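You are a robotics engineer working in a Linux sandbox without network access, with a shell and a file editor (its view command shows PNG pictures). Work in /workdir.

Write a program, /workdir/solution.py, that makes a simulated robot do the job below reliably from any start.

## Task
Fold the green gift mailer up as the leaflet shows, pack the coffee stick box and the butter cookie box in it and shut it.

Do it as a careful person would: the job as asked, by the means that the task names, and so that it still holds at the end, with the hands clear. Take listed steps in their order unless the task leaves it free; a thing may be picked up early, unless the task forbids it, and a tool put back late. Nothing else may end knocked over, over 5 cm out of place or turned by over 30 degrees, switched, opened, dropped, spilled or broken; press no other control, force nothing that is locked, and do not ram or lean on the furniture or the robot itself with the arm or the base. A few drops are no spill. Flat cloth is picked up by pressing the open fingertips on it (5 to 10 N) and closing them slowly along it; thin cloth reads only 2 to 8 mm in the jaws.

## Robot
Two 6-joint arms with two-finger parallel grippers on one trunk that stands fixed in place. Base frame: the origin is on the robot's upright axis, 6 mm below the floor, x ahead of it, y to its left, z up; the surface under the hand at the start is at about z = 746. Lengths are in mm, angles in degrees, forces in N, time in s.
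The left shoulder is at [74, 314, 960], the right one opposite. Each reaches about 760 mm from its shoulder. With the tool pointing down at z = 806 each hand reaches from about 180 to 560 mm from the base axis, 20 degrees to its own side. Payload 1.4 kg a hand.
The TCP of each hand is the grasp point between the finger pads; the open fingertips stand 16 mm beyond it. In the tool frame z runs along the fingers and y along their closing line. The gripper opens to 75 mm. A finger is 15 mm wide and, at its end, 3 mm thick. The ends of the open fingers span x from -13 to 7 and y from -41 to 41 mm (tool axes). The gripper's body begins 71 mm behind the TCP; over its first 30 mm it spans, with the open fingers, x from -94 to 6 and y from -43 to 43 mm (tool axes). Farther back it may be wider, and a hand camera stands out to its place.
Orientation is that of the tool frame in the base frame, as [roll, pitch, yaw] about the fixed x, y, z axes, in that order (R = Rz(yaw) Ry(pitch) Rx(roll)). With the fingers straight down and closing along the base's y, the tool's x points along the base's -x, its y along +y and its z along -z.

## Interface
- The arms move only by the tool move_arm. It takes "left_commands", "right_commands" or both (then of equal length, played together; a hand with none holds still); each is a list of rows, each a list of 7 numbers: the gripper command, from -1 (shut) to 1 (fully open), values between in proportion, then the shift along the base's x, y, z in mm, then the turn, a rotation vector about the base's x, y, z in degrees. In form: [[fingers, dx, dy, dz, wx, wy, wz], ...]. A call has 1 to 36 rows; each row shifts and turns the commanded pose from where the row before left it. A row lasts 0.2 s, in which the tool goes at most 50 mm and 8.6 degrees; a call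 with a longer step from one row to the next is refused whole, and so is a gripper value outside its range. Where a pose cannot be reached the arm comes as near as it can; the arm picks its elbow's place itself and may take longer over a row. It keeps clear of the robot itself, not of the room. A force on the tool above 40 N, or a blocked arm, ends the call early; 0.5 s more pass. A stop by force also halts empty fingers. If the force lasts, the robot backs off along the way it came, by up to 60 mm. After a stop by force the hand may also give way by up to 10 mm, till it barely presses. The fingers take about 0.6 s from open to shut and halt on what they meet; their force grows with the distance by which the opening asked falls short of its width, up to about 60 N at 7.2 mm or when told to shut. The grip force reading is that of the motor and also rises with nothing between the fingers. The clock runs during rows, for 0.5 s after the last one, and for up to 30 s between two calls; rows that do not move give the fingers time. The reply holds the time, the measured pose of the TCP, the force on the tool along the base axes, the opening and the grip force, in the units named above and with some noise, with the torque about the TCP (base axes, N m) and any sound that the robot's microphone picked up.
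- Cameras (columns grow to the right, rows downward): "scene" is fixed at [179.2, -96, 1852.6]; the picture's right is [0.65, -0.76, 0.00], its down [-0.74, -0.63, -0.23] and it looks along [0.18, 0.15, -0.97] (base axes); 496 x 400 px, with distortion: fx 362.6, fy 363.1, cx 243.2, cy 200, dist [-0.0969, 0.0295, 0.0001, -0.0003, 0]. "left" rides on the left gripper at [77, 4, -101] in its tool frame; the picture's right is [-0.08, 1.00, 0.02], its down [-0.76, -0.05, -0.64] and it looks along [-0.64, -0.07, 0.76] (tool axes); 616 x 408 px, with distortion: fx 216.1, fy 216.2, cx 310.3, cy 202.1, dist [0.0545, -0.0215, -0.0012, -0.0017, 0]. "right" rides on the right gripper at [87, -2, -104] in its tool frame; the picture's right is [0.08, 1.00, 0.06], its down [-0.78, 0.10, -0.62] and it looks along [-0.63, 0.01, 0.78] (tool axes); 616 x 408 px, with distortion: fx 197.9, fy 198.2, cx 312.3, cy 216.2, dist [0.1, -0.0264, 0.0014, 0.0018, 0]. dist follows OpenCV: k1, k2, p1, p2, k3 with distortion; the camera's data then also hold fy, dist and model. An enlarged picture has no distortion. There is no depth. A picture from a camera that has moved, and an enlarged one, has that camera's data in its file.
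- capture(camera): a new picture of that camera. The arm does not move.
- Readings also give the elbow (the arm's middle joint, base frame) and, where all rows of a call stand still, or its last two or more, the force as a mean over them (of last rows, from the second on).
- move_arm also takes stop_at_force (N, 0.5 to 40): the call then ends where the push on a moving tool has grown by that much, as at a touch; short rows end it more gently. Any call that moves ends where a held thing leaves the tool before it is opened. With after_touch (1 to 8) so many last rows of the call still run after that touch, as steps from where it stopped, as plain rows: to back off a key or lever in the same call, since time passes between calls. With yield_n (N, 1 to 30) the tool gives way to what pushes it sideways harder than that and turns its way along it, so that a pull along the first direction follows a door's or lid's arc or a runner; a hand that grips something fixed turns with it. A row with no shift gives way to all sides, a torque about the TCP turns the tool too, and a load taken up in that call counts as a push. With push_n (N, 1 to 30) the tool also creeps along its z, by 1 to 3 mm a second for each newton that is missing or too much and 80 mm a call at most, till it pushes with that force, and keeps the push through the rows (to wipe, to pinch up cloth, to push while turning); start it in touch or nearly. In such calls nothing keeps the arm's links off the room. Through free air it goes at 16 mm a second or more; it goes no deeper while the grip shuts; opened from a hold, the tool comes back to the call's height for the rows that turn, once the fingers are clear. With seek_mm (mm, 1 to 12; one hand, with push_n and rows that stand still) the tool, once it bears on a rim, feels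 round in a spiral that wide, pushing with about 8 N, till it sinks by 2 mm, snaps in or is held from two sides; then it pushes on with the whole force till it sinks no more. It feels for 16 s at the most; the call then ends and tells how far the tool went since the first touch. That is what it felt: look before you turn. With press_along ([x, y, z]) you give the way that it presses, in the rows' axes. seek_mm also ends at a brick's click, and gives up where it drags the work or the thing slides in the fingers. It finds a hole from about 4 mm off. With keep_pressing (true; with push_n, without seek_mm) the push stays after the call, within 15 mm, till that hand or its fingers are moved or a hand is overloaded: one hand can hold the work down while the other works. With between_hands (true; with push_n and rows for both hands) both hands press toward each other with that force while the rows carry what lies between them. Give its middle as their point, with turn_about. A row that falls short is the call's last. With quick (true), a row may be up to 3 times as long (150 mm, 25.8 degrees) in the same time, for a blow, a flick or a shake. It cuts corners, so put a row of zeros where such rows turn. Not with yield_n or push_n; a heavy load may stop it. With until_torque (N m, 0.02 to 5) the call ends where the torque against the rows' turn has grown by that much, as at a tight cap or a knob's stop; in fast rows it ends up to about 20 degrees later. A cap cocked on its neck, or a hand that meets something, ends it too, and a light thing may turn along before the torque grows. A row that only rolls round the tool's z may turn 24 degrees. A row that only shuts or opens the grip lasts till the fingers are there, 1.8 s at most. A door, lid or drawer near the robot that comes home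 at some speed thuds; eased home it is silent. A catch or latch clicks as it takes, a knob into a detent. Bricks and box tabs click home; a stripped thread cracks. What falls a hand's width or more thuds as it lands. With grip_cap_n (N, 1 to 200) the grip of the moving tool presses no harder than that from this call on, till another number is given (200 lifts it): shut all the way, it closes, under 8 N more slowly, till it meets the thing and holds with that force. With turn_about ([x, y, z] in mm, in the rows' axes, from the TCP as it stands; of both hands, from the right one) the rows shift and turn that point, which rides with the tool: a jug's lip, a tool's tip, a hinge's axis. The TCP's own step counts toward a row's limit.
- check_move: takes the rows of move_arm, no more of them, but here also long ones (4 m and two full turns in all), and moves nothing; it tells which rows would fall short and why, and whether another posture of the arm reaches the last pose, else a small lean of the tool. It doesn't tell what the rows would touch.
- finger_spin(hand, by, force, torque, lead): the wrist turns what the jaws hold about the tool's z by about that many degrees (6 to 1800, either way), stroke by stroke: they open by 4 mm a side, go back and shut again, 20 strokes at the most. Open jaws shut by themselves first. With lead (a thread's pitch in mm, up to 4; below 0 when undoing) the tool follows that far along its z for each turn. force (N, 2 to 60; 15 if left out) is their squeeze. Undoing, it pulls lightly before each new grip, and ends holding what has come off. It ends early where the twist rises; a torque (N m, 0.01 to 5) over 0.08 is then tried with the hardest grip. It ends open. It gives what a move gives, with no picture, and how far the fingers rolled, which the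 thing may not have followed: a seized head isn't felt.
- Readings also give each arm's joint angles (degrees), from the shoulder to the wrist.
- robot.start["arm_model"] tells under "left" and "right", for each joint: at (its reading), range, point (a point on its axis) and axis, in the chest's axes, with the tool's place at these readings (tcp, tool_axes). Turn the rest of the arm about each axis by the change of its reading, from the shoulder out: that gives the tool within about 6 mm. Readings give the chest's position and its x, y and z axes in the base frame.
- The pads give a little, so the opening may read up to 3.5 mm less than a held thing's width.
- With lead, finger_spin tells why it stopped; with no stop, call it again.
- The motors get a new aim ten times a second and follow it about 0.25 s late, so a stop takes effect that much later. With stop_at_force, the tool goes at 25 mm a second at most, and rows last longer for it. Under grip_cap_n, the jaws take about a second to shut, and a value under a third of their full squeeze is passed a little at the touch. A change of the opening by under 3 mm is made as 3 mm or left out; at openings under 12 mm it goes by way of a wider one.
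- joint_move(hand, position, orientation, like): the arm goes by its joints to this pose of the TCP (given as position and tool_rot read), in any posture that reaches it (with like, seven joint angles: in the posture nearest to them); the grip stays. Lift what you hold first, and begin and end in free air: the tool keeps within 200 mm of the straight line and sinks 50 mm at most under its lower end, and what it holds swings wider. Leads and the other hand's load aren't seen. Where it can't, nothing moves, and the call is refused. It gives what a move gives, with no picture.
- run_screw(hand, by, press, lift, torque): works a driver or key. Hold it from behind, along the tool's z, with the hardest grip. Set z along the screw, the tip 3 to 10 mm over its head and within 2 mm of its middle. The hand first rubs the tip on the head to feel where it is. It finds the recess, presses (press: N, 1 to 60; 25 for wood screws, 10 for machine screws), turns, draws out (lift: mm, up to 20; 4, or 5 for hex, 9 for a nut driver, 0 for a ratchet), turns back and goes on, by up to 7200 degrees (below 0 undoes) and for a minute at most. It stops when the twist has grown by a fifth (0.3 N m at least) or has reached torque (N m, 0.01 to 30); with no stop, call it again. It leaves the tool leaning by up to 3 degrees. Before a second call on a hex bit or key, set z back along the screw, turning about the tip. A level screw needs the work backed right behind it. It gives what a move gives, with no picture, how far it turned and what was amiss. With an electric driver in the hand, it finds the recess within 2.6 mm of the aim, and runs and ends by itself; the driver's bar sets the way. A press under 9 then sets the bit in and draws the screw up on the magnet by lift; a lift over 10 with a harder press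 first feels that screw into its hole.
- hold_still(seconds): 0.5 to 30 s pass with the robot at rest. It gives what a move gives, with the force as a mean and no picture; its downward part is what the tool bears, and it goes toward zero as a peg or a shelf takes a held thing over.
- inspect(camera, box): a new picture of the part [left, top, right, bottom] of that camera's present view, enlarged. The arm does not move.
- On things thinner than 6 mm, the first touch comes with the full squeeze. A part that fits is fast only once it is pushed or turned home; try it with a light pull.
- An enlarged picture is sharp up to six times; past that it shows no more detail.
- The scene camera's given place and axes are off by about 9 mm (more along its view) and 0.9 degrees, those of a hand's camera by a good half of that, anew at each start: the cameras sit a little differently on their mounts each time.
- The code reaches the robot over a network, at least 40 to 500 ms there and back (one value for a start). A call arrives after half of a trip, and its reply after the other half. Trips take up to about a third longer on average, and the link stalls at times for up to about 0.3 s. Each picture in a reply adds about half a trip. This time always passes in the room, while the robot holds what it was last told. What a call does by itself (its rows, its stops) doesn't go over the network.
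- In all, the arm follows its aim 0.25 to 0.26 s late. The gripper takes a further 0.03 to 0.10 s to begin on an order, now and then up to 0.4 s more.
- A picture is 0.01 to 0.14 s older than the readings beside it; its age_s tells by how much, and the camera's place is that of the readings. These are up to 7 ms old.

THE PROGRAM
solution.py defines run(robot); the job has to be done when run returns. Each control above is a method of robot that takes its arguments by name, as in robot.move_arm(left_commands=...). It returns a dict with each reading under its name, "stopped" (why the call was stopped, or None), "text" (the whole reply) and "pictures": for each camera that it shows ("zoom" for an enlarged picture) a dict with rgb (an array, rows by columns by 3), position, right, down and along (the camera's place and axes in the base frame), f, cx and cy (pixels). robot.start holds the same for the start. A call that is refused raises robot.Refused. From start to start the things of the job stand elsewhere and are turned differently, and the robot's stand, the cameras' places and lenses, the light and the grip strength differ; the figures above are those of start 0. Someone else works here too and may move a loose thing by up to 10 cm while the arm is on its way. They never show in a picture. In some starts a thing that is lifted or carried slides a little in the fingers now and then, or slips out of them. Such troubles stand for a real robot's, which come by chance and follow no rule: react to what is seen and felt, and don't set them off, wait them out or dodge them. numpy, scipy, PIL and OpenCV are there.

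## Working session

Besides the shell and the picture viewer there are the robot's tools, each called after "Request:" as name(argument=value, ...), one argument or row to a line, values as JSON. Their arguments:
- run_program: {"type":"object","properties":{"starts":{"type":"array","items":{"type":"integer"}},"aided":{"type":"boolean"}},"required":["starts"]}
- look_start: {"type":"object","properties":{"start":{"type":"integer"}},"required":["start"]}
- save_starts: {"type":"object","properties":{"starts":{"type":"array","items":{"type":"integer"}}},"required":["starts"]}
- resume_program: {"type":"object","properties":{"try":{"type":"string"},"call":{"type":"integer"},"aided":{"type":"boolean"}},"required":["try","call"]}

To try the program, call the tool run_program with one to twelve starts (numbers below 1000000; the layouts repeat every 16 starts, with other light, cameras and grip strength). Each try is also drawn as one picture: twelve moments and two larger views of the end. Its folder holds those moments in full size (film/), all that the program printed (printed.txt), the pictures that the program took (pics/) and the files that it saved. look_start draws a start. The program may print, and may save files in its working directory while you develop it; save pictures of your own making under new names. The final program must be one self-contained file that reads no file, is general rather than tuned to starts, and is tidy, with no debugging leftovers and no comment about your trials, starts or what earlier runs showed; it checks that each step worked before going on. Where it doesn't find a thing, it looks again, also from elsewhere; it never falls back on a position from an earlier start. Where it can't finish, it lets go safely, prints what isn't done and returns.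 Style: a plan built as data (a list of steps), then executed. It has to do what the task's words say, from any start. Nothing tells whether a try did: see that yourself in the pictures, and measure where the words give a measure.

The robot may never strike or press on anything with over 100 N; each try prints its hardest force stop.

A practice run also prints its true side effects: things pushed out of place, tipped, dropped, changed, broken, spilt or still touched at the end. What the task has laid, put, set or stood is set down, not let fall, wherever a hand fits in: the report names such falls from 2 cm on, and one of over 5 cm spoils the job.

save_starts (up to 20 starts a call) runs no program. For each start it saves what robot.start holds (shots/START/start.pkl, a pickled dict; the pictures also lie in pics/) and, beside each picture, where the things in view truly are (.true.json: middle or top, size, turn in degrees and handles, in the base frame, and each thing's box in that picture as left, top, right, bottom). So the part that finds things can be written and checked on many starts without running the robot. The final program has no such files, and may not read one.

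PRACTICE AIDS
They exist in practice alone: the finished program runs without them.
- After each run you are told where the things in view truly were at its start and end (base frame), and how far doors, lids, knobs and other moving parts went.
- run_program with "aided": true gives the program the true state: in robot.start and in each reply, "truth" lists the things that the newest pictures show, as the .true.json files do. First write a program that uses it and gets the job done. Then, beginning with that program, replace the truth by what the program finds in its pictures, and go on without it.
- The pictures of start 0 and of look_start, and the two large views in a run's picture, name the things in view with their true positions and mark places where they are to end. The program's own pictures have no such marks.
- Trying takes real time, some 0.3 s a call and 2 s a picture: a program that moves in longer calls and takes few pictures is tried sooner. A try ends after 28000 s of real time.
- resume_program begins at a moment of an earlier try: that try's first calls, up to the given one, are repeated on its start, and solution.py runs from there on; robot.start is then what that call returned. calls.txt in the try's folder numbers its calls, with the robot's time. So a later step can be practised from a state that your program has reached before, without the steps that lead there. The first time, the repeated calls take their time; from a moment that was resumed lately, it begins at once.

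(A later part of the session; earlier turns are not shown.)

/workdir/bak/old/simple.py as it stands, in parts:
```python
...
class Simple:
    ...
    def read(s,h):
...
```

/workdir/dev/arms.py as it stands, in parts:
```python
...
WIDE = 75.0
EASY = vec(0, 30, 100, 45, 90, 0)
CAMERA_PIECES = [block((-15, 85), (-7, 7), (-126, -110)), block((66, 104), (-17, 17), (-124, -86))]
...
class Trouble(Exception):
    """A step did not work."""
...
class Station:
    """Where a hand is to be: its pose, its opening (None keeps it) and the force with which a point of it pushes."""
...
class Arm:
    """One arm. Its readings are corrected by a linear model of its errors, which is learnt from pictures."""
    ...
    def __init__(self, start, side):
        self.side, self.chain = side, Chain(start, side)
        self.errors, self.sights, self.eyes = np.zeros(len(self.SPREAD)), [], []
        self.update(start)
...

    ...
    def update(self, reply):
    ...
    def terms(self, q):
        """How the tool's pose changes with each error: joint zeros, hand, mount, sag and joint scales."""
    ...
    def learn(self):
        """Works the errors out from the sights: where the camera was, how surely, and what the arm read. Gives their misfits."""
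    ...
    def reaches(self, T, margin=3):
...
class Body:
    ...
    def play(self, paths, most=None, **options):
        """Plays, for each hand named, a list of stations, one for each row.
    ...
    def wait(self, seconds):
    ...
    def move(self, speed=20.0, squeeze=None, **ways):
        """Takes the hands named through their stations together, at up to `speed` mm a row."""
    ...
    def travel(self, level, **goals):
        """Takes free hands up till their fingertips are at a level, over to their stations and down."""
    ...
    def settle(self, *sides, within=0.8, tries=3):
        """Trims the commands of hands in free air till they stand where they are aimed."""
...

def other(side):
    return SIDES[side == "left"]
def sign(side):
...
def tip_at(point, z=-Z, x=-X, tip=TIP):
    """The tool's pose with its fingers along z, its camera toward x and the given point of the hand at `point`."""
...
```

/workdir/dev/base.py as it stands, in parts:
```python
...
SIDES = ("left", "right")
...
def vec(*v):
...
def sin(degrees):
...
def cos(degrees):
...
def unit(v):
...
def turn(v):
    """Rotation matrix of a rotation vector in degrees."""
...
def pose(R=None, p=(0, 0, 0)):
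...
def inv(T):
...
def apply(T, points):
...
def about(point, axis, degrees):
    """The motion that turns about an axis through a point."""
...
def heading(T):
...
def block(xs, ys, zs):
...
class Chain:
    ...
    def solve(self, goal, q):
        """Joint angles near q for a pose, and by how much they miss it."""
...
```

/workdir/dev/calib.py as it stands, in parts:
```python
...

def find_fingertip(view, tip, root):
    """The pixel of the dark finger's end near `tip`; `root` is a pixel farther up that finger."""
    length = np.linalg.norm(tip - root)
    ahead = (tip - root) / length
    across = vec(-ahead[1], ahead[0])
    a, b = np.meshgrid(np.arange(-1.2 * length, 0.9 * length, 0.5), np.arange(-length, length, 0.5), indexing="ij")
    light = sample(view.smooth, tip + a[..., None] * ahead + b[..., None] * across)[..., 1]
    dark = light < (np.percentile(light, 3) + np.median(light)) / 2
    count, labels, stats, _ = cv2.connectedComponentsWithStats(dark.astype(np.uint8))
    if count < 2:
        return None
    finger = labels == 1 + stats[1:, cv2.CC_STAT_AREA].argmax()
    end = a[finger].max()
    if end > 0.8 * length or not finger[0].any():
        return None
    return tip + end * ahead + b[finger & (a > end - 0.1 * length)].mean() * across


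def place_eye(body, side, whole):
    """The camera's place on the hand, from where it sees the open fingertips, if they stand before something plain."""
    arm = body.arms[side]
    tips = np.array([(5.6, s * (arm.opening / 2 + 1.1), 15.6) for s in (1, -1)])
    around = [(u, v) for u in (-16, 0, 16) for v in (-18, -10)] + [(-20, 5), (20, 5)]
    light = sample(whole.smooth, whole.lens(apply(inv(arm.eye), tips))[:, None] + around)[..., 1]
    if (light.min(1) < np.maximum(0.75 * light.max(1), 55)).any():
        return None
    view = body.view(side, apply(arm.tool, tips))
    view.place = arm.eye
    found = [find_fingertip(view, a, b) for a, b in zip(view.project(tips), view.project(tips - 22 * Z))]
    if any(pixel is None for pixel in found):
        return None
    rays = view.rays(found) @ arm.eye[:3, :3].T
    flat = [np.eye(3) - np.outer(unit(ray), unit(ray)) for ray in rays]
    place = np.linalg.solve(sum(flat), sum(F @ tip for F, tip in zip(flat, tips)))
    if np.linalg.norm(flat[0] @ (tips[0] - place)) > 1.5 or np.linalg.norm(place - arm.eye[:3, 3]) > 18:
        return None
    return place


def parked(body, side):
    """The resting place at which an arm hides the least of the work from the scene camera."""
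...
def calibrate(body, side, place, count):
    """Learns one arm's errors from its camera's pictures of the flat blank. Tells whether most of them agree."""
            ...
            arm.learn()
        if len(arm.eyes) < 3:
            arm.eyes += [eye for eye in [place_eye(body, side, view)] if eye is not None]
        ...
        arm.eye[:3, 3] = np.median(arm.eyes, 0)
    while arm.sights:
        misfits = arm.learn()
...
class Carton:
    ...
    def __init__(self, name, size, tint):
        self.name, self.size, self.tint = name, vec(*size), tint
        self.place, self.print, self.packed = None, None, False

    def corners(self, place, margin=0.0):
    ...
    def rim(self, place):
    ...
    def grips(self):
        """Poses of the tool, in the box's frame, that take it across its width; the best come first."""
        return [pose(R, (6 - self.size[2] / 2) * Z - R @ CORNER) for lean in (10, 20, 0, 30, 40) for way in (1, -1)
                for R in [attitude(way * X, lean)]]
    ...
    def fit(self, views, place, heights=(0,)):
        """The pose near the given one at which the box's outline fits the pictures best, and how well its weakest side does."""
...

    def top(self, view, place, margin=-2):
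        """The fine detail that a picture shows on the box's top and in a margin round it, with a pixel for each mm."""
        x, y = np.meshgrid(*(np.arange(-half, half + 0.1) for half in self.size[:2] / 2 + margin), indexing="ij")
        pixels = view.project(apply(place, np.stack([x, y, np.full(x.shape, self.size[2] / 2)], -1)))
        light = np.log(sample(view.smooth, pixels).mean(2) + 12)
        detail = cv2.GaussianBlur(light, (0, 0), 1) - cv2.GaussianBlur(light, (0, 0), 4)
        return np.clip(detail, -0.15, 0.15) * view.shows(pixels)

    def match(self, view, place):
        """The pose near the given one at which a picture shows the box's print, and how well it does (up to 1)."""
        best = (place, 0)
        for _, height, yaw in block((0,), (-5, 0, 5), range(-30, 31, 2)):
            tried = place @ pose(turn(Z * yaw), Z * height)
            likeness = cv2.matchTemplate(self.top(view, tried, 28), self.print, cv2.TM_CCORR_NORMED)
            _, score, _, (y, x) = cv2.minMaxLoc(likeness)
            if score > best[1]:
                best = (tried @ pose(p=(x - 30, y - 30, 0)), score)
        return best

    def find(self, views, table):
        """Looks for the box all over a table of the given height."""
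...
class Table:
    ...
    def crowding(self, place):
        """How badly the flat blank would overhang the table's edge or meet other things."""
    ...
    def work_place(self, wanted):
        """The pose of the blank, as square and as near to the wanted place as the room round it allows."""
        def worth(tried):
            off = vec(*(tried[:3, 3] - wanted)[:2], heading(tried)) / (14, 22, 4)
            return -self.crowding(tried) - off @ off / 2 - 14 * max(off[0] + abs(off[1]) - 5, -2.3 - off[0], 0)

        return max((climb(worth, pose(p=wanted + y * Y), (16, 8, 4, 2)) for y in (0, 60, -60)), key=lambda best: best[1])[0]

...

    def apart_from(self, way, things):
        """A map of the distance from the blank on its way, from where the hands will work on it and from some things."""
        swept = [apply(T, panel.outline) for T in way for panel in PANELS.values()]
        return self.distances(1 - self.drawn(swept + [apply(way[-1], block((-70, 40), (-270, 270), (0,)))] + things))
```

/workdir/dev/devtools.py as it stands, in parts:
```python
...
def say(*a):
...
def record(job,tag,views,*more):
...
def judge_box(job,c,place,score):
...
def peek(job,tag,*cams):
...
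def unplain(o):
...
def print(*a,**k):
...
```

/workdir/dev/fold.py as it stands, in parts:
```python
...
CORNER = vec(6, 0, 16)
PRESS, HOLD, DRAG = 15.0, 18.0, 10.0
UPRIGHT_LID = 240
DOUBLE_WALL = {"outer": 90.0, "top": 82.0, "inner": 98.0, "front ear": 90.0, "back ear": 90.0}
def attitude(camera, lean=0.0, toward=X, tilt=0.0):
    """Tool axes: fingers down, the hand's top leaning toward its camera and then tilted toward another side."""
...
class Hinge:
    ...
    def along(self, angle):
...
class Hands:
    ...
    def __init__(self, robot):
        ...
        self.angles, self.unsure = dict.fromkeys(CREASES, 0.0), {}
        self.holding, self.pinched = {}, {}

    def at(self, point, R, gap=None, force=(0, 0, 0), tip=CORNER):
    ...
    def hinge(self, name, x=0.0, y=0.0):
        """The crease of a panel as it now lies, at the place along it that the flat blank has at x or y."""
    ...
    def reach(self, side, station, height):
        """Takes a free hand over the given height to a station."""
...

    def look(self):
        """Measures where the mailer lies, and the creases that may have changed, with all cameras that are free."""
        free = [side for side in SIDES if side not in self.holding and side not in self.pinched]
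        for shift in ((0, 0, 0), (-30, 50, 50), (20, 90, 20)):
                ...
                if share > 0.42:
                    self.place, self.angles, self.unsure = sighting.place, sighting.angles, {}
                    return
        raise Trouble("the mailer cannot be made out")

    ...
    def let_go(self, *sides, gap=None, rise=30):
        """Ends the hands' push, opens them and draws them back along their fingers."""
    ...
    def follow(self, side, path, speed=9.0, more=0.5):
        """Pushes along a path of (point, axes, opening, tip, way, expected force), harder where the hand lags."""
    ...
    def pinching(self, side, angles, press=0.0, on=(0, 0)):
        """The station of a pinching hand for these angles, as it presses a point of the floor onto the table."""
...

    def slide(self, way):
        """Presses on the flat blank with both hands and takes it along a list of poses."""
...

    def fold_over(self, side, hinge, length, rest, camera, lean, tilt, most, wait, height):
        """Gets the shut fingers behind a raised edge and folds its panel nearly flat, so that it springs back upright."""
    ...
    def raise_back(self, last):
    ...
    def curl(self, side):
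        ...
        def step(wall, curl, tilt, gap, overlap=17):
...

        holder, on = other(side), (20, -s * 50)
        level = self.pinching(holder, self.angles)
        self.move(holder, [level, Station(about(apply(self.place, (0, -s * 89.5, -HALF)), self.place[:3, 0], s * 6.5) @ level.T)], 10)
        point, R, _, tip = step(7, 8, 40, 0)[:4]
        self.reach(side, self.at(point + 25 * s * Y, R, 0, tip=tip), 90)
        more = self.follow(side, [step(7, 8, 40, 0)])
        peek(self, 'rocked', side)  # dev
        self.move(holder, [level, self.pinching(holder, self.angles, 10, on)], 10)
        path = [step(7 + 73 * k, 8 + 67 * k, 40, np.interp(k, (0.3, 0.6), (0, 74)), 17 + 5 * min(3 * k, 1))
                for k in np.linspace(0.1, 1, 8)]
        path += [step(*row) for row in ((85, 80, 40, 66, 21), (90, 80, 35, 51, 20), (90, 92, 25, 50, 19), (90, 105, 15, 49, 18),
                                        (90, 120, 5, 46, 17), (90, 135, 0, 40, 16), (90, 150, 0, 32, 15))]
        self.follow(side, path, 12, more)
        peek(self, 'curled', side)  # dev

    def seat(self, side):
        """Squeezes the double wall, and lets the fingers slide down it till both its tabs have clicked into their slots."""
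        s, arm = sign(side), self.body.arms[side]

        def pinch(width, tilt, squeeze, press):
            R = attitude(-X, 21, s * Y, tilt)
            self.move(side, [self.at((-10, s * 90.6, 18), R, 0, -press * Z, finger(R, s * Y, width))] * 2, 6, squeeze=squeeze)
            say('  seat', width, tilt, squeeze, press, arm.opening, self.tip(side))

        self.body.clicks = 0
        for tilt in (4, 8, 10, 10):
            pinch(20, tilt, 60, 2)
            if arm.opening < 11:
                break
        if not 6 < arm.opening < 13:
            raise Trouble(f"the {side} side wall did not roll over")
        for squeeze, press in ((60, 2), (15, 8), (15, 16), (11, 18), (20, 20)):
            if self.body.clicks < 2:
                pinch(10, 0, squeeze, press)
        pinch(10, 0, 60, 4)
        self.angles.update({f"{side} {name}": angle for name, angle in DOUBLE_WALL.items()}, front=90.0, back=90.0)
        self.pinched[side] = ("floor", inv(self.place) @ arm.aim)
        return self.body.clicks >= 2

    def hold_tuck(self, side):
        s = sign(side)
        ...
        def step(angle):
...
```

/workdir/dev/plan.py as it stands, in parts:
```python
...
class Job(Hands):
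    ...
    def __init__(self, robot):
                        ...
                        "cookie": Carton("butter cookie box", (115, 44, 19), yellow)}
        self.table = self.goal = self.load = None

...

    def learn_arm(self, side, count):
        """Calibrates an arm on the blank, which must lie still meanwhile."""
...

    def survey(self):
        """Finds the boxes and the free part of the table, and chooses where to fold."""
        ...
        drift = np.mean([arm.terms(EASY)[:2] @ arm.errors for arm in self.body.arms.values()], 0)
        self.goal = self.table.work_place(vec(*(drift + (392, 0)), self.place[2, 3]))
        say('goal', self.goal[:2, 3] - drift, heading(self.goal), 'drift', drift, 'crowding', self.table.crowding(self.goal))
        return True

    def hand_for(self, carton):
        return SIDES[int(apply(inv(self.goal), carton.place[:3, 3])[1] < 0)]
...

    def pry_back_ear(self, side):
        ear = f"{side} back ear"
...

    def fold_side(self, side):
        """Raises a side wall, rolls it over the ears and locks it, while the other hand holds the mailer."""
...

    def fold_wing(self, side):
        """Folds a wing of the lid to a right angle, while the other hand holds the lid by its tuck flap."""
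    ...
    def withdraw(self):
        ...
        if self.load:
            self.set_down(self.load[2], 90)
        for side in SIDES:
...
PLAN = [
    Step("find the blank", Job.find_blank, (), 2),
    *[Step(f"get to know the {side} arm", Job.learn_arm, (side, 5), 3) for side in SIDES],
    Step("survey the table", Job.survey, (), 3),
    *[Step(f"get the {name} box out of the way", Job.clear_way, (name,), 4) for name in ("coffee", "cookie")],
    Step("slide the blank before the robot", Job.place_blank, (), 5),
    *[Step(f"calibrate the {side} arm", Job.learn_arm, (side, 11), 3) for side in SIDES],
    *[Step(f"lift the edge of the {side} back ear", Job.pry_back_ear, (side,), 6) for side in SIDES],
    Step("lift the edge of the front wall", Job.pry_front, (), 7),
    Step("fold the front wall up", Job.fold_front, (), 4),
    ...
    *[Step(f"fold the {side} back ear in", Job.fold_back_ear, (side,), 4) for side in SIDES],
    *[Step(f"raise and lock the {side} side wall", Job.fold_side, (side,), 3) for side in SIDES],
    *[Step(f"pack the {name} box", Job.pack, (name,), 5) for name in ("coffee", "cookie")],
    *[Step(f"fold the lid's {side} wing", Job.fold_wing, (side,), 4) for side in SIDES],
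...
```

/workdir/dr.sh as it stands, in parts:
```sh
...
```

View /workdir/pics/m.png

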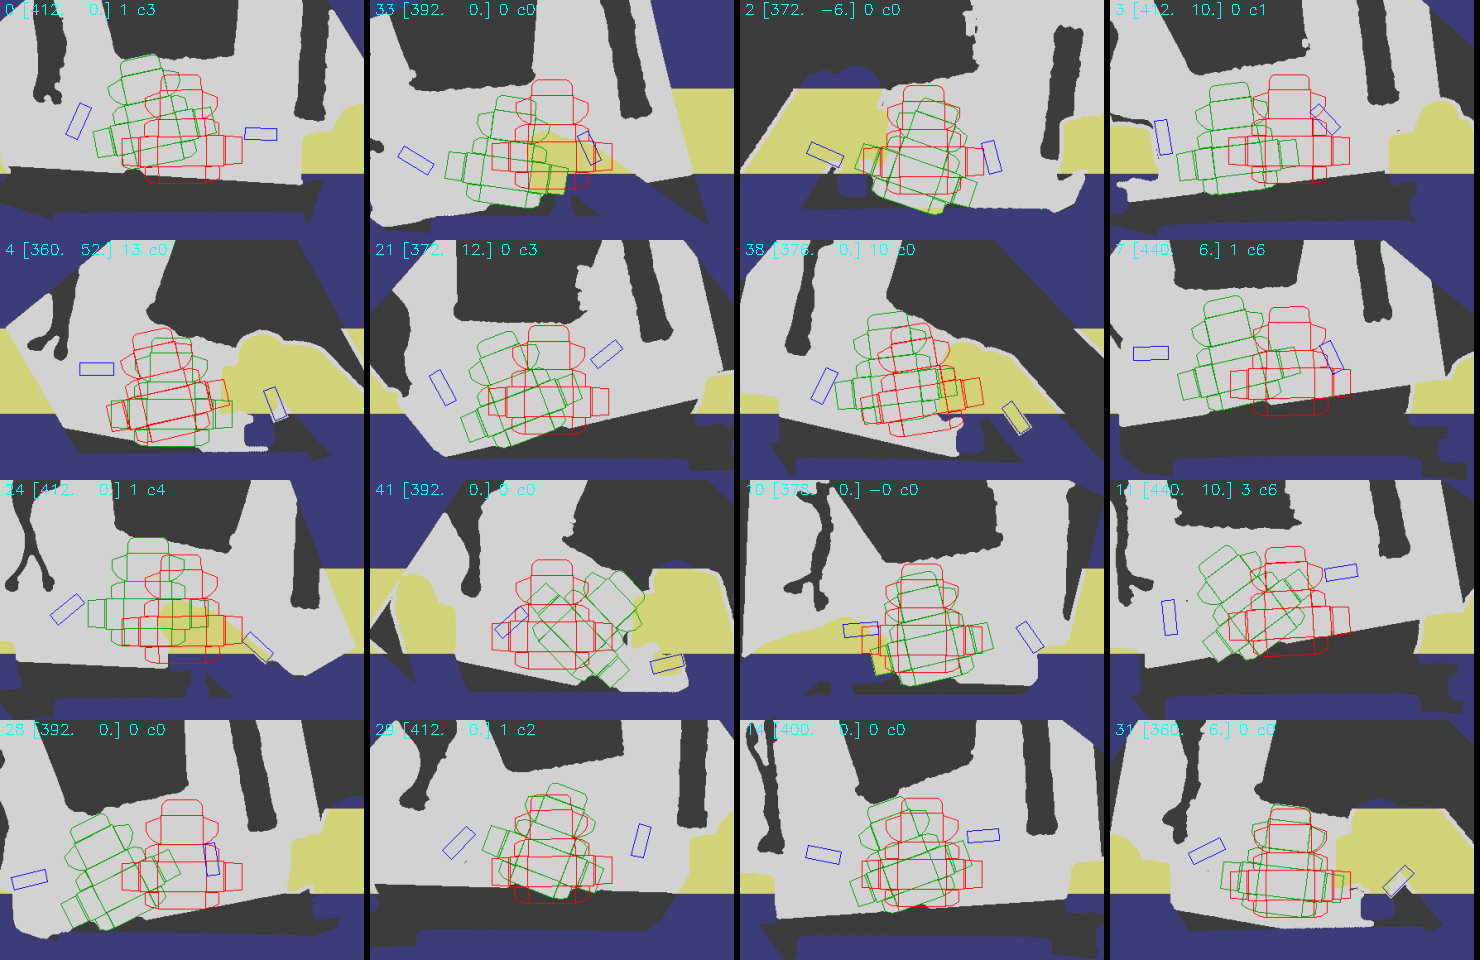

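```bash
cd /workdir && ./dr.sh "bp front fe be side pack wing shut" 360,52,13 358,84,7; ./dr.sh "bp front fe be side pack wing shut" 376,0,10 356,110,2
```

```text
(360, 52, 13)
  fe: base 2 (l:bend/roll_front_ear)
  side: base -28 (l:reach/curl); card 0 (l:follow/curl fing-left front ear)
  side: base 2 (l:curl/fold_side); card 0 (l:curl/fold_side rail-lid)
  pack: card 0 (l:set_down/pack fing-front)
  wing: joint -0 (l:swing_wing/fold_wing j5)
(358, 84, 7)
  fe: base 2 (l:bend/roll_front_ear)
  side: base -2 (l:reach/curl); card 0 (l:follow/curl fing-left front ear)
  side: card 0 (l:curl/fold_side rail-lid)
  pack: card 0 (l:set_down/pack fing-front)
  wing: joint 0 (r:swing_wing/fold_wing j5)
(376, 0, 10)
  fe: base 1 (l:bend/roll_front_ear)
  side: base 2 (l:reach/curl); card 0 (l:follow/curl fing-left front ear)
  side: card 0 (l:curl/fold_side rail-lid)
  pack: card 0 (l:set_down/pack fing-front)
  wing: joint -7 (l:swing_wing/fold_wing j5)
(356, 110, 2)
  bp: joint -9 (r:pry/pry_back_ear j2); elbow 20 (r:pry/pry_back_ear)
  front: base 2 (r:reach/fold_over)
  side: base 2 (l:pinch/seat); card 0 (l:follow/curl fing-left front ear)
  side: card 0 (l:curl/fold_side rail-lid)
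  pack: card 0 (l:set_down/pack fing-front)
  wing: joint -11 (r:swing_wing/fold_wing j5)
```

```bash
cd /workdir && cat >> dev/lg.py <<'E'
import glob
def ck(r,step):
    for f in sorted(glob.glob(f'/workdir/runs/{r}/ck_*.pkl'),key=lambda f:int(f.split('_')[-1][:-4])):
        d=pickle.loads(zlib.decompress(open(f,'rb').read()))
        if step in d['step']: return unplain(d['job'])
def runs(*pats): return [r.split('/')[-1] for a in pats for r in sorted(glob.glob(f'/workdir/runs/{a}'))]
E
cat > /tmp/c1.py <<'E'
exec(open('/workdir/dev/lg.py').read())
A=[]
for r in runs(*sys.argv[1:]):
    j=ck(r,'left back ear'); j0=ck(r,'survey')
    if j: A+=[(j.body.arms[s],j0.body.arms[s]) for s in SIDES]
print(len(A)); print(Arm.SPREAD)
for it in range(1):
    E=np.array([a.errors for a,_ in A]); print(np.sqrt((E**2).mean(0))); print(E.mean(0))
for a,a0 in A:
    o=[]
    for p in ((400,330,750),(480,150,750),(400,500,750)):
        T=tip_at(vec(*p)*(1,sign(a.side),1)); q,_=a.chain.solve(T,EASY); o.append((a.terms(q)@(a.errors-a0.errors))[:3].round())
    e=a.errors.copy(); a.sights=a.sights+a0.sights; m=a.learn()
    print(a.side[0],*o,np.array(m[-5:]),len(a0.eyes))
E
python3 /tmp/c1.py '049*' 048_start7
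```

```text
14
[ 2.   2.   2.   2.   2.   2.   1.5  1.5  1.5  0.7  0.7  0.7 18.  18.  18.   1.5  1.5  1.5  0.1  0.1  0.6  1.2  0.8  0.8  0.8  0.8  0.8  0.8]
[ 0.5  0.5  0.5  2.3  1.2  2.4  1.1  0.3  1.1  0.3  0.3  0.3 20.7 13.7  6.4  0.2  0.9  0.6  0.   0.1  0.5  0.5  0.5  0.3  0.4  0.3  0.5  0.1]
[-0.1  0.4  0.1 -0.2 -0.5 -0.6 -0.7 -0.   0.5 -0.  -0.1  0.   3.5 -4.1  3.1 -0.  -0.9  0.1  0.   0.   0.5  0.4 -0.4  0.  -0.3 -0.  -0.4 -0. ]
l [ 1. -0.  0.] [1. 1. 1.] [ 1. -1.  0.] [2.6 1.9 2.8 2.2 3. ] 2
r [ 0.  1. -1.] [ 1.  1. -1.] [-0.  0. -1.] [3.2 3.5 2.8 2.  3.2] 2
l [10.  1. -1.] [ 8.  0. -1.] [10.  1.  0.] [3.7 1.3 1.8 2.6 3. ] 0
r [-0.  1. -1.] [0. 1. 0.] [-1.  0. -2.] [1.5 2.4 2.6 2.2 1.6] 0
l [-0.  1.  0.] [-1.  1. -1.] [ 1. -0.  1.] [5.3 2.6 2.7 3.  3. ] 2
r [-1.  6. -2.] [-1.  4. -0.] [ 0.  9. -4.] [3.8 3.8 3.7 3.1 2.7] 1
l [-3.  1. -0.] [-2.  1. -0.] [-4.  2.  0.] [2.3 2.9 3.3 2.1 3.1] 1
r [ 1. -6.  2.] [ 2. -5.  1.] [ 0. -8.  3.] [2.5 2.4 3.1 1.3 2.9] 0
l [-0.  2. -0.] [-1.  0. -0.] [-1.  3.  1.] [2.7 3.3 1.2 1.6 1.6] 2
r [ 2. -9.  6.] [ 3. -8.  5.] [  1. -11.   6.] [2.1 1.8 1.9 1.4 2.4] 0
l [-0.  1. -1.] [-0.  1. -1.] [-1.  1. -2.] [2.2 0.9 1.9 2.5 1.8] 1
r [ 1. -2.  1.] [ 0. -1.  0.] [ 1. -3.  3.] [4.  2.  3.2 2.  2.2] 3
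l [-2.  0.  1.] [-1.  0.  2.] [-2.  1.  2.] [1.6 2.1 4.3 1.2 3.3] 2
r [3. 5. 0.] [4. 5. 1.] [4. 4. 1.] [2.6 1.8 1.3 2.5 2.6] 0
```

```bash
cd /workdir && ls runs/049_start4/pics | head -50 | tr '\n' ' '; python3 - <<'E'
exec(open('/workdir/dev/lg.py').read())
ims=[];L=[]
for r,side in (('049_start4','right'),('049_start12','left'),('049_start34','right')):
    j=ck(r,'find the blank'); arm=j.body.arms[side]; w=j.body.cameras[side]
    tips=np.array([(5.6,s*38.6,15.6) for s in(1,-1)]); px=w.lens(apply(inv(arm.eye),tips))
    for f in sorted(glob.glob(f'/workdir/runs/{r}/pics/*_{side}.png'))[:6]:
        im=np.ascontiguousarray(cv2.imread(f)[...,::-1])
        for p in (px[:,None]+([(u,v) for u in(-16,0,16) for v in(-18,-10)]+[(-20,5),(20,5)])).reshape(-1,2): cv2.circle(im,p.round().astype(int),1,(255,0,0),-1)
        c=px.mean(0).astype(int); ims.append(im[c[1]-55:c[1]+45,c[0]-105:c[0]+105]); L.append(f[-14:])
sheet(ims,6,250,h=120)
E
```

```text
000_left.json 000_left.png 000_right.json 000_right.png 000_scene.json 000_scene.png 003_scene.json 003_scene.png 004_zoom.json 004_zoom.png 009_left.json 009_left.png 013_left.json 013_left.png 014_zoom.json 014_zoom.png 017_left.json 017_left.png 019_zoom.json 019_zoom.png 023_left.json 023_left.png 027_left.json 027_left.png 030_scene.json 030_scene.png 031_zoom.json 031_zoom.png 036_right.json 036_right.png 040_right.json 040_right.png 044_right.json 044_right.png 048_right.json 048_right.png 052_right.json 052_right.png 055_scene.json 055_scene.png 056_zoom.json 056_zoom.png 059_scene.json 059_scene.png 062_left.json 062_left.png 063_right.json 063_right.png 067_left.json 067_left.png 
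```

View /workdir/pics/m.png

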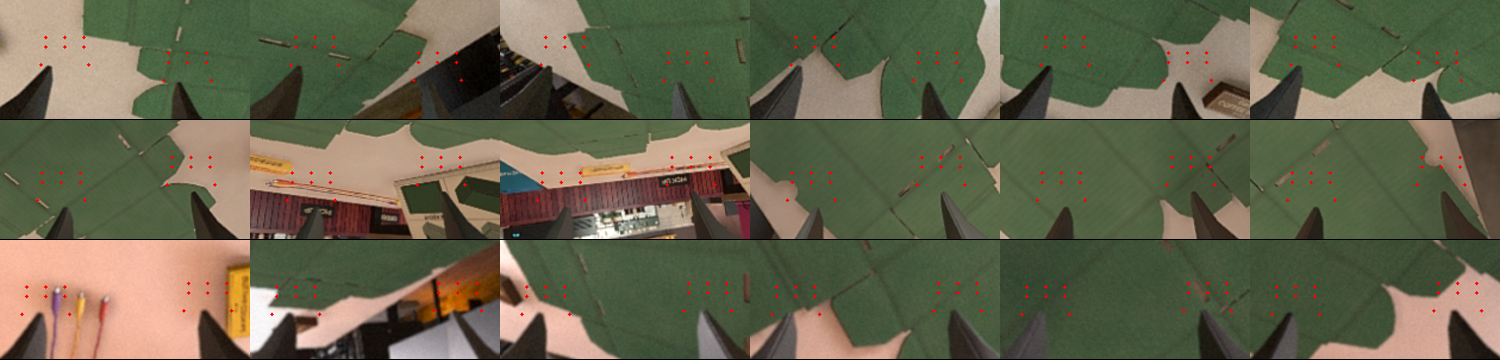

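```bash
cd /workdir && cat > dev/ed.py <<'E'
class F:
    def __init__(s,n): s.p=f'/workdir/dev/{n}.py'; s.s=open(s.p).read()
    def rep(s,a,b):
        assert s.s.count(a)==1,(s.s.count(a),a); s.s=s.s.replace(a,b); return s
    def cut(s,a,b,new=''):
        assert s.s.count(a)==1,(s.s.count(a),a); i=s.s.index(a); j=s.s.index(b,i+1); s.s=s.s[:i]+new+s.s[j:]; return s
    def save(s): open(s.p,'w').write(s.s)
E
python3 - <<'E'
exec(open('/workdir/dev/ed.py').read())
f=F('calib')
f.cut('def find_fingertip(','def parked(','''def find_fingertip(view, tip, root):
    """The pixel of the dark finger's end near `tip`, if it stands before something plain; `root` lies farther up the finger."""
    length = np.linalg.norm(tip - root)
    ahead = (tip - root) / length
    across = vec(-ahead[1], ahead[0])
    a, b = length * np.mgrid[-1.2:0.9:0.01, -1.2:1.2:0.01]
    light = sample(view.smooth, tip + a[..., None] * ahead + b[..., None] * across)[..., 1]
    darkest, ground = np.percentile(light, (4, 60))
    count, labels, stats, _ = cv2.connectedComponentsWithStats((light < (darkest + ground) / 2).astype(np.uint8))
    if count < 2 or ground < darkest + 60:
        return None
    finger = labels == 1 + stats[1:, cv2.CC_STAT_AREA].argmax()
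    end = a[finger].max()
    if end > 0.7 * length or not finger[0].any() or np.ptp(b[finger & (a > end - 0.25 * length)]) > 0.6 * length:
        return None
    return tip + end * ahead + b[finger & (a > end - 0.1 * length)].mean() * across


def place_eye(body, side):
    """Finds the camera's place on a hand from where it sees the open fingertips. Tells whether it saw both."""
    arm, rays = body.arms[side], ([], [])
    tips = np.array([(5.6, s * (WIDE / 2 + 1.1), 15.6) for s in (1, -1)])
    for x, y in ((400, 480), (440, 420), (370, 400), (420, 340), (350, 320), (400, 260), (330, 470), (420, 550), (350, 550)):
        body.travel(890, **{side: Station(tip_at((x, sign(side) * y, 890), vec(sin(-8), 0, -cos(-8))), WIDE)})
        body.wait(0.5)
        view = body.view(side, apply(arm.tool, tips))
        view.place = arm.eye
        for found, tip, root in zip(rays, view.project(tips), view.project(tips - 22 * Z)):
            pixel = find_fingertip(view, tip, root)
            if pixel is not None:
                found.append(arm.eye[:3, :3] @ view.rays(pixel)[0])
        if min(map(len, rays)) >= 3:
            break
    if not all(rays):
        return False
    flat = [np.eye(3) - np.outer(ray, ray) for ray in (unit(np.median(found, 0)) for found in rays)]
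    place = np.linalg.solve(sum(flat), sum(F @ tip for F, tip in zip(flat, tips)))
    say('EYE', side, place - arm.eye[:3, 3], np.linalg.norm(flat[0] @ (tips[0] - place)), (x, y), arm.opening, [(len(r), round(140 * float(np.ptp([unit(v) for v in r], axis=0).max()), 1)) for r in rays])
    if np.linalg.norm(flat[0] @ (tips[0] - place)) > 2 or np.linalg.norm(place - arm.eye[:3, 3]) > 22:
        return False
    arm.eye[:3, 3] = place
    return True


''')
f.cut('        if len(arm.eyes) < 3:','    while arm.sights:')
f.cut('    def top(self, view','    def find(self, views, table):','''    def top(self, view, place, margin=-2):
        """The fine detail that a picture shows on the box's top and in a margin round it, with a pixel for each mm."""
        x, y = np.meshgrid(*(np.arange(-half, half + 0.1) for half in self.size[:2] / 2 + margin), indexing="ij")
        pixels = view.project(apply(place, np.stack([x, y, np.full(x.shape, self.size[2] / 2)], -1)))
        light = np.log(sample(view.smooth, pixels)[..., :2].mean(2) + 12)
        detail = cv2.GaussianBlur(light, (0, 0), 1) - cv2.GaussianBlur(light, (0, 0), 2)
        return detail / (np.sqrt(cv2.GaussianBlur(detail ** 2, (0, 0), 3)) + 0.005) * view.shows(pixels)

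    def match(self, view, place):
        """The pose, within 3 cm of the given one, at which a picture shows the box's print, and how well (up to 1)."""
        def likeness(tried):
            _, score, _, (y, x) = cv2.minMaxLoc(cv2.matchTemplate(self.top(view, tried, 28), self.print, cv2.TM_CCORR_NORMED))
            return tried @ pose(p=(x - 30, y - 30, 0)), score

        for changes in (block((0, 180), range(-40, 41, 4), (0,)), block((0,), range(-2, 3), range(-6, 7, 2))):
            place, score = max((likeness(place @ pose(turn(Z * (a + b)), Z * height)) for a, b, height in changes),
                               key=lambda found: found[1])
        return place, score

''')
f.cut('''            off = vec(*(tried[:3, 3] - wanted)''','''        return max((climb(worth, pose(p=wanted''','''            x, y, yaw = off = vec(*(tried[:3, 3] - wanted)[:2], heading(tried))
            beyond_reach = max(x + 0.64 * abs(y) - 70, x + abs(y) - 65, -32 - x, 4.4 * abs(yaw) - 58 - x, 0)
            return -self.crowding(tried) - np.sum((off / (14, 22, 4)) ** 2) / 2 - beyond_reach

''')
f.rep('''        return max((climb(worth, pose(p=wanted + y * Y), (16, 8, 4, 2)) for y in (0, 60, -60)), key=lambda best: best[1])[0]''',
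'''        rough = (slid(pose(p=wanted), *off) for off in block(range(-32, 65, 8), range(-90, 91, 15), range(-9, 10, 3)))
        return climb(worth, max(rough, key=worth), (4, 2))[0]''')
f.save()
F('arms').rep("self.errors, self.sights, self.eyes = np.zeros(len(self.SPREAD)), [], []","self.errors, self.sights = np.zeros(len(self.SPREAD)), []").save()

f=F('fold')
f.rep('''    def look(self):
        """Measures where the mailer lies, and the creases that may have changed, with all cameras that are free."""
        free = [side for side in SIDES if side not in self.holding and side not in self.pinched]''','''    def look(self, busy=None):
        """Measures where the mailer lies, and the creases that may have changed, with all cameras that are free."""
        free = [side for side in SIDES if side not in (busy, *self.holding, *self.pinched)]''')
f.rep('''sighting.angles, {}
                    return
''','''sighting.angles, {}
                    return True
''')
f.cut('    def slide(self, way):','    def fold_over(','''    def drag(self, press, **ways):
        """Presses fingertips on a thing and takes it along, as each hand named follows its points in the base frame."""
        def station(side, k, rise, force=(0, 0, 0)):
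            inward = self.body.arms[side].inward(ways[side][k])
            R = attitude(sign(side) * Y, 5, unit(inward), np.interp(np.linalg.norm(inward), (380, 600, 690), (0, 38, 58)))
            return Station(pose(R, ways[side][k] + rise * Z - R @ CORNER), 0, force, CORNER)

        def lag(side, k):
            return (ways[side][k] - apply(self.body.arms[side].tool, CORNER)) * (1, 1, 0)

        self.body.travel(self.place[2, 3] + 85, **{side: station(side, 0, 10) for side in ways})
        self.body.settle(*ways, within=2)
        self.holding = {side: station(side, 0, -2, -press * Z) for side in ways}
        self.body.move(5, **{side: [station(side, 0, -2), self.holding[side]] for side in ways})
        more = {side: np.zeros(3) for side in ways}
        for k in [*range(1, min(map(len, ways.values())) - 1), *[-1] * 5]:
            pulls = {side: more[side] + 0.4 * press * lag(side, k) / max(np.linalg.norm(lag(side, k)), 10) for side in ways}
            self.body.move(16, **{side: [station(side, k, -2, pulls[side] - press * Z)] for side in ways})
            more = {side: np.clip(more[side] + 0.07 * lag(side, k), -3, 3) for side in ways}
            if k == -1 and max(np.linalg.norm(lag(side, k)) for side in ways) < 4:
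                break
        self.let_go(*ways)

    def pry(self, side, hinge, length, rest, camera, lean, tilt, height):
        """Lifts a panel with one hand: one finger presses beside the crease, the other takes the cut edge along."""
        span = length * cos(rest) + HALF * sin(rest)
        gap = min(WIDE, span + 20)
        heel = hinge.origin + (span + 3.4 - gap) * hinge.out + HALF * Z
        self.pries = np.random.default_rng().integers(100)  # dev
        squeeze, press, rows = PRYING[self.pries % len(PRYING)]
        self.pries += 1

        def station(angle, rise, force=0.0, share=0.0, asked=gap, width=gap):
            R = attitude(camera, lean, -hinge.out, angle)
            tip = finger(R, -hinge.out, width)
            return Station(self.at(heel + rise * Z, R, tip=tip).T, asked, -force * Z, tip * vec(1, 1 - 2 * share, 1))

        self.reach(side, station(-4.5, 8), height)
        self.move(side, [station(-4.5, 0), station(-3.5, -1, press, 0.25)], 4)
        self.move(side, [station(-3.5, -1, press, 0.15, span - 6, gap - 5)] * 2, squeeze=squeeze)
        self.body.wait(0.5)
        caught = self.body.arms[side].opening - span  # dev
        self.body.play({side: [station(a, -1, press, -0.1, span - 6, gap - 5 - a / 10) for a in np.linspace(1, tilt, rows)]}, 36)
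        say('  PRY', length, round(rest), (squeeze, press, rows), caught, self.body.arms[side].opening - span)
        self.move(side, [station(tilt, -1, 5), station(tilt, 0), station(tilt - 10, 15)])

''')
f.rep("PRESS, HOLD, DRAG = 15.0, 18.0, 10.0","HOLD = 18.0\nPRYING = ((10, 15, 9), (13, 17, 6), (10, 15, 6), (13, 17, 14))")
f.rep("self.holding, self.pinched = {}, {}","self.holding, self.pinched, self.pries = {}, {}, 0")
f.cut('        holder, on = other(side), (20, -s * 50)','    def hold_tuck(','''        holder, on = other(side), (20, -s * 50)
        level = self.pinching(holder, self.angles)
        rest = vec(self.angles[f"{side} outer"], self.angles[f"{side} top"] + self.angles[f"{side} inner"])
        if 2 * rest[0] + rest[1] < 22:
            rocked = about(apply(self.place, (0, -s * 89.5, -HALF)), self.place[:3, 0], s * 6.5) @ level.T
            self.move(holder, [level, Station(rocked)], 10)
            rest = vec(7, 8)
        path = [step(wall, curl, 40, np.interp(wall + curl, (57, 99), (0, 74)), np.interp(wall + curl, (15, 62), (17, 22)))
                for wall, curl in (rest + ((80, 75) - rest) * k for k in (0, *np.linspace(0.1, 1, 8)))]
        path += [step(*row) for row in ((85, 80, 40, 66, 21), (90, 80, 35, 51, 20), (90, 92, 25, 50, 19), (90, 105, 15, 49, 18),
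                                        (90, 120, 5, 46, 17), (90, 135, 0, 40, 16), (90, 150, 0, 32, 15))]
        point, R, gap, tip = path[0][:4]
        self.reach(side, self.at(point + 25 * outer.along(max(rest.sum() - 90, 0)), R, gap, tip=tip), 90)
        more = self.follow(side, path[:1])
        peek(self, 'rocked', side)  # dev
        self.move(holder, [level, self.pinching(holder, self.angles, 10, on)], 10)
        self.body.clicks = 0
        self.follow(side, path[1:], 12, more)
        peek(self, 'curled', side)  # dev

    def seat(self, side):
        """Squeezes the double wall, and lets the fingers slide down it till both its tabs have clicked into their slots."""
        s, arm = sign(side), self.body.arms[side]

        def pinch(width, tilt, squeeze, press):
            R = attitude(-X, 21, s * Y, tilt)
            self.move(side, [self.at((-10, s * 90.6, 18), R, 0, -press * Z, finger(R, s * Y, width))] * 2, 6, squeeze=squeeze)
            say('  seat', width, tilt, squeeze, press, arm.opening, self.tip(side))

        for tilt in (4, 8, 10):
            pinch(20, tilt, 60, 2)
            if arm.opening < 13:
                break
        for tilt in (0, -2, 2, -4, 0):
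            pinch(10, tilt, 60, 2)
            if not 6 < arm.opening < 13:
                raise Trouble(f"the {side} side wall did not roll over")
            if self.body.clicks >= 2:
                self.angles.update({f"{side} {name}": angle for name, angle in DOUBLE_WALL.items()}, front=90.0, back=90.0)
                self.pinched[side] = ("floor", inv(self.place) @ arm.aim)
                return
            for squeeze, press in ((15, 8), (15, 16), (11, 18)):
                if self.body.clicks < 2:
                    pinch(10, tilt, squeeze, press)
        raise Trouble(f"the tabs of the {side} side wall did not click")

    def hold_wall(self, side):
        """Holds a locked side wall, and the tray by it, right where it stands."""
        R = attitude(-X, 21)
        grip = pose(R, vec(-10, sign(side) * 84.6, 24) - R @ CORNER)
        if side not in self.pinched:
            self.pinch(side, "floor", grip, 100, 55, 10)
        self.pinched[side] = ("floor", pose(p=(self.tip(side) - apply(grip, CORNER)) * (1, 0, 1)) @ grip)
        self.move(side, [self.pinching(side, self.angles)])

''')
f.save()
E
```

```text
(no output)
```

```bash
cd /workdir && python3 - <<'E'
exec(open('/workdir/dev/ed.py').read())
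f=F('fold')
f.cut('        for tilt in (0, -2, 2, -4, 0):','    def hold_wall(','''        for tilt in (0, 0, -2, 2):
            for squeeze, press in ((60, 2), (15, 8), (15, 16), (11, 18)):
                if self.body.clicks < 2:
                    pinch(10, tilt, squeeze, press)
                    if not 6 < arm.opening < 13:
                        raise Trouble(f"the {side} side wall did not roll over")
        if self.body.clicks < 2:
            raise Trouble(f"the tabs of the {side} side wall did not click")
        pinch(10, 0, 60, 4)
        self.pinched[side] = ("floor", inv(self.place) @ arm.aim)

''')
f.save()
f=F('plan')
f.rep("self.table = self.goal = self.load = None","self.table = self.best = self.goal = self.load = None")
f.cut('    def learn_arm(','    def survey(','''    def learn_eye(self, side):
        return place_eye(self.body, side)

    def learn_arm(self, side, count):
        """Calibrates an arm on the blank, which must lie still meanwhile."""
        place = self.place
        agreed = calibrate(self.body, side, place, count)
        return self.find_blank() and agreed and self.place is place

''')
f.rep('''        self.goal = self.table.work_place(vec(*(drift + (392, 0)), self.place[2, 3]))
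''','''        self.best = pose(p=(*(drift + (392, 0)), self.place[2, 3]))
        self.goal = self.table.work_place(self.best[:3, 3])
''')
f.cut('    def hand_for(','    def pry_back_ear(','''    def lies_at(self, goal):
        off = twist_between(self.place, goal)
        say('  off', off[[0, 1, 5]])
        return np.linalg.norm(off[:2] / (8, 14)) < 1 and abs(off[5]) < 3

    def place_blank(self, see):
        """Slides the blank by its side flaps to where both arms work well."""
        if see(self) and not self.lies_at(self.goal):
            way = self.table.way(self.place, self.goal)
            self.drag(10, **{side: [apply(T, (10, sign(side) * 185, HALF)) for T in way] for side in SIDES})
            self.place = self.goal
            return see(self) and self.lies_at(self.goal)
        return self.lies_at(self.goal)

    def place_tray(self):
        """Sets the tray square before the robot, now that its lid takes no more room."""
        if not self.table.lack(apply(self.best, PANELS["floor"].outline), 15):
            self.goal = self.best
        if not self.lies_at(self.goal):
            self.hold_wall("right")
            self.place = self.goal
            self.move("right", [self.pinching("right", self.angles)], 8)
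            self.body.settle("right", within=2)
        if self.pinched:
            self.let_go(*self.pinched, gap=30, rise=60)
        self.look()
        return self.lies_at(self.goal)

    def in_tray(self, carton):
        return carton.place is not None and (np.abs(apply(inv(self.place), carton.place[:3, 3])[:2]) < (50, 80)).all()

    def find_carton(self, carton):
        """Looks for a box whose place is not known, and gives it to the hand on its side."""
        if carton.place is None:
            views = [self.body.view(camera).find_card(self.place[:3, 3]) for camera in self.overviews()]
            record(self, 'refind', views)  # dev
            if not carton.find(views, self.place[2, 3] - HALF):
                return False
        if not self.in_tray(carton):
            carton.side = SIDES[int(apply(inv(self.goal), carton.place[:3, 3])[1] < 0)]
        return True

    def room_for(self, carton):
        """A map of the distance from the other box and from all that the mailer and the hands need."""
        others = [c.corners(c.place) for c in self.cartons.values() if c is not carton and c.place is not None]
        return self.table.apart_from(self.table.way(self.place, self.goal), self.angles, others)

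    def draw_near(self, carton):
        """Drags a box by its top toward where its hand works with ease."""
        top, room = apply(carton.place, carton.size * Z / 2), self.room_for(carton)
        wanted = vec(390, sign(carton.side) * 330, top[2]) - top
        ways = [np.linspace(0, 1, 8)[:, None] * (turn(Z * yaw) @ unit(wanted)) * min(np.linalg.norm(wanted), 130)
                for yaw in (0, 15, -15, 30, -30, 45, -45)]
        way = min(ways, key=lambda way: sum(self.table.lack(carton.rim(carton.place) + shift, 10, r)
                                            for shift in way for r in (room, None)))
        say('draw near', top, way[-1])
        carton.place = None
        self.drag(5, **{carton.side: top + way})

    def choose_grip(self, carton, places):
        """A grip with which the hand reaches the box and the first possible of some places for it; and that place."""
        def possible(T):
            return all(self.body.arms[carton.side].reaches(pose(p=Z * z) @ T, 6) for z in (0, 80)) and clears_robot(T)

        grips = [grip for grip in carton.grips() if possible(carton.place @ grip)]
        return next(((grip, place) for choice in places for grip in grips for place in choice if possible(place @ grip)), (None, None))

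    def see_carton(self, carton):
        """Takes a close look at a box on the table, and notes its print."""
        view = self.body.view(carton.side).find_card(carton.place[:3, 3])
        record(self, 'carton', [view], carton.name, carton.place)  # dev
        carton.place[2, 3] = self.place[2, 3] - HALF + carton.size[2] / 2
        place, score = carton.fit([view], carton.place, (0, -3, 3, -6, 6))
        judge_box(self, carton, place, score)  # dev
        if score < 0.18:
            carton.place = None
            raise Trouble(f"the {carton.name} is not where it was")
        carton.place, carton.print = place, carton.top(view, place)

    def pick_up(self, carton, grip):
        """Looks at a box from close by, and lifts it a little."""
        for _ in range(3):
            before = carton.place
            self.reach(carton.side, Station(before @ pose(p=(20 * np.sign(grip[0, 0]), 0, 55)) @ grip, WIDE), 100)
            self.see_carton(carton)
            if np.linalg.norm(twist_between(before, carton.place)) < 10:
                break
        self.take(carton, carton.place @ grip, WIDE)
        self.move(carton.side, [Station(pose(p=15 * Z) @ carton.place @ grip)], 8)
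        self.check_load()

    def take(self, carton, T, gap):
        """Comes down to this pose of the tool and shuts the hand gently on the box."""
        self.move(carton.side, [Station(pose(p=35 * Z) @ T, gap), Station(T)])
        self.body.settle(carton.side, within=1.5)
        self.move(carton.side, [Station(T, 0)] * 3, squeeze=12)
        self.body.wait(0.5)
        self.load = (carton, T)
        self.check_load()

    def check_load(self):
        carton, _ = self.load
        say('  load', self.body.arms[carton.side].opening)
        if abs(self.body.arms[carton.side].opening + 1 - carton.size[1]) > 5:
            carton.place = self.load = None
            raise Trouble(f"the {carton.name} is not in the hand")

    def set_down(self, T, height):
        """Takes the box in the hand over a height to this pose of the tool, and lets it go there."""
        carton, _ = self.load
        self.reach(carton.side, Station(pose(p=6 * Z) @ T), height)
        self.check_load()
        self.move(carton.side, [Station(T, None, -2 * Z)], 4)
        self.load = None
        self.move(carton.side, [Station(T, carton.size[1] + 10), Station(T), Station(T @ pose(p=-25 * Z))])

    def clear_way(self, name):
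        """Puts a box aside if it lies where the blank or the hands will go."""
        carton = self.cartons[name]
        if not self.find_carton(carton):
            return False
        room = self.room_for(carton)
        if not self.table.lack(carton.rim(carton.place), 15, room):
            return True

        def cost(place):
            lack = self.table.lack(carton.rim(place), 35, room) + self.table.lack(carton.rim(place), 25)
            return 20 * lack + np.linalg.norm(place[:2, 3] - (390, sign(carton.side) * 330))

        spots = sorted((pose(turn(Z * yaw), (x, sign(carton.side) * y, carton.place[2, 3])) for x in range(270, 521, 25)
                        for y in range(230, 531, 20) for yaw in range(0, 180, 30)), key=cost)
        grip, spot = self.choose_grip(carton, [(T, T @ pose(turn(Z * 180))) for T in spots[:40]])
        if grip is None:
            self.draw_near(carton)
            return False
        say('aside', name, spot[:2, 3], heading(spot), cost(spot))
        self.pick_up(carton, grip)
        self.set_down(spot @ grip, 25)
        carton.place = spot
        self.see_carton(carton)
        return True

''')
f.cut('    def fold_side(','    def fold_wing(','''    def locked(self, side):
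        return self.angles[f"{side} outer"] > 80 and self.angles[f"{side} top"] + self.angles[f"{side} inner"] > 160

    def fold_side(self, side):
        """Raises a side wall, rolls it over the ears and locks it, while the other hand holds the mailer."""
        holder = other(side)
        if not self.locked(side):
            if self.locked(holder):
                self.hold_wall(holder)
            else:
                self.raise_back(holder)
            self.unsure = {"back": (30, 96), f"{side} outer": (0, 96), f"{side} top": (0, 84), f"{side} inner": (0, 102)}
            self.curl(side)
            self.seat(side)
            self.let_go(holder, gap=30, rise=60)
        self.angles.update({f"{side} {name}": angle for name, angle in DOUBLE_WALL.items()}, front=90.0, back=90.0)
        self.unsure = {"lid": (-9, 15)}
        return self.look()

    def bed(self, carton):
        """The pose of a box in the middle of the tray, on top of what is there."""
        level = HALF + sum(c.size[2] for c in self.cartons.values() if c.packed)
        return self.place @ pose(turn(Z * 90), (9, 0, level + carton.size[2] / 2))

    def tilted(self, place):
        """The pose in which a box is held over its place in the tray, so that the wrist keeps off the lid."""
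        return nudged(place, np.r_[5 * Z, -14 * self.place[:3, 1]])

    def above(self, T, y=0, gap=None):
        """The station over the tray's walls that belongs to a pose of the tool in the tray."""
        rise = 85 - apply(inv(self.place) @ T, CORNER)[2]
        return Station(pose(p=self.place[:3, :3] @ (-0.18 * rise, y, rise)) @ T, gap)

    def pack(self, name):
        """Lays a box into the tray and sees to it that it leaves room for the lid's wings."""
        carton = self.cartons[name]
        if self.find_carton(carton) and not self.in_tray(carton):
            grip, held = self.choose_grip(carton, [[self.tilted(self.bed(carton) @ pose(turn(Z * yaw))) for yaw in (0, 180)]])
            if grip is None:
                self.draw_near(carton)
                return False
            inside = inv(self.place) @ held @ grip
            self.pick_up(carton, grip)
            self.body.travel(self.place[2, 3] + 30, **{carton.side: self.above(self.place @ inside, sign(carton.side) * 185)})
            self.look(busy=carton.side)
            self.check_load()
            self.move(carton.side, [self.above(self.place @ inside)], 30)
            self.set_down(self.place @ inside, 0)
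        return carton.print is not None and self.centre(carton)

    def centre(self, carton):
        """Looks at a box in the tray, and moves it to the middle unless it lies there."""
        s, bed = sign(carton.side), self.bed(carton)
        grip = carton.grips()[s < 0]
        self.reach(carton.side, self.above(self.tilted(bed) @ grip, 0, 60), 85)
        view = self.body.view(carton.side)
        place, score = carton.match(view, bed)
        record(self, 'carton', [view], carton.name, bed)  # dev
        judge_box(self, carton, place, score)  # dev
        carton.place = place if score > 0.48 else None
        carton.packed = score > 0.48 and np.abs(carton.corners(inv(self.place) @ place)[:, 1]).max() < 69.5
        if carton.place is not None and not carton.packed:
            self.take(carton, self.tilted(place @ pose(turn(Z * 180 * (place[:3, 0] @ bed[:3, 0] < 0)))) @ grip, 60)
            self.set_down(self.tilted(bed) @ grip, 0)
        self.move(carton.side, [self.above(self.tilted(bed) @ grip, y) for y in (0, s * 230)], 30)
        self.unsure = {"lid": (-9, 15)}
        return self.look() and carton.packed

''')
f.rep("self.set_down(self.load[2], 90)","self.set_down(self.load[1], 90)")
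f.rep('''    Step("find the blank", Job.find_blank, (), 2),
''','''    *[Step(f"find the {side} fingertips in their camera", Job.learn_eye, (side,), 3) for side in SIDES],
    Step("find the blank", Job.find_blank, (), 2),
''')
f.rep("Job.clear_way, (name,), 4)","Job.clear_way, (name,), 7)")
f.rep("Job.place_blank, (), 5)","Job.place_blank, (Job.find_blank,), 6)")
f.rep("(side,), 6) for","(side,), 12) for").rep("Job.pry_front, (), 7)","Job.pry_front, (), 14)")
f.rep('''    *[Step(f"raise and lock the {side} side wall", Job.fold_side, (side,), 3) for side in SIDES],
''','''    Step("straighten the blank", Job.place_blank, (Job.look,), 5),
    *[Step(f"raise and lock the {side} side wall", Job.fold_side, (side,), 4) for side in SIDES],
    Step("straighten the tray", Job.place_tray, (), 4),
''')
f.rep("Job.pack, (name,), 5)","Job.pack, (name,), 9)")
f.save()
f=F('calib')
f.rep("self.place, self.print, self.packed = None, None, False","self.place, self.print, self.side, self.packed = None, None, None, False")
f.rep("(6 - self.size[2] / 2) * Z","(5 - self.size[2] / 2) * Z")
f.rep('''    def apart_from(self, way, things):
        """A map of the distance from the blank on its way, from where the hands will work on it and from some things."""
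        swept = [apply(T, panel.outline) for T in way for panel in PANELS.values()]''','''    def apart_from(self, way, angles, things):
        """A map of the distance from the mailer on its way, from where the hands will work on it and from some things."""
        swept = [apply(T, PANELS[name].outline) for place in way for name, T in frames(place, angles).items()]''')
f.save()
f=F('arms')
f.rep('''def other(side):''','''def clears_robot(T):
    """Whether the camera keeps off the robot's front with the tool at this pose."""
    return apply(T, CAMERA_PIECES[1])[:, 0].min() > 195


def other(side):''')
f.save()
E
grep -n "def sign\|def other" dev/*.py
```

```text
dev/arms.py:289:def other(side):
dev/arms.py:293:def sign(side):
```

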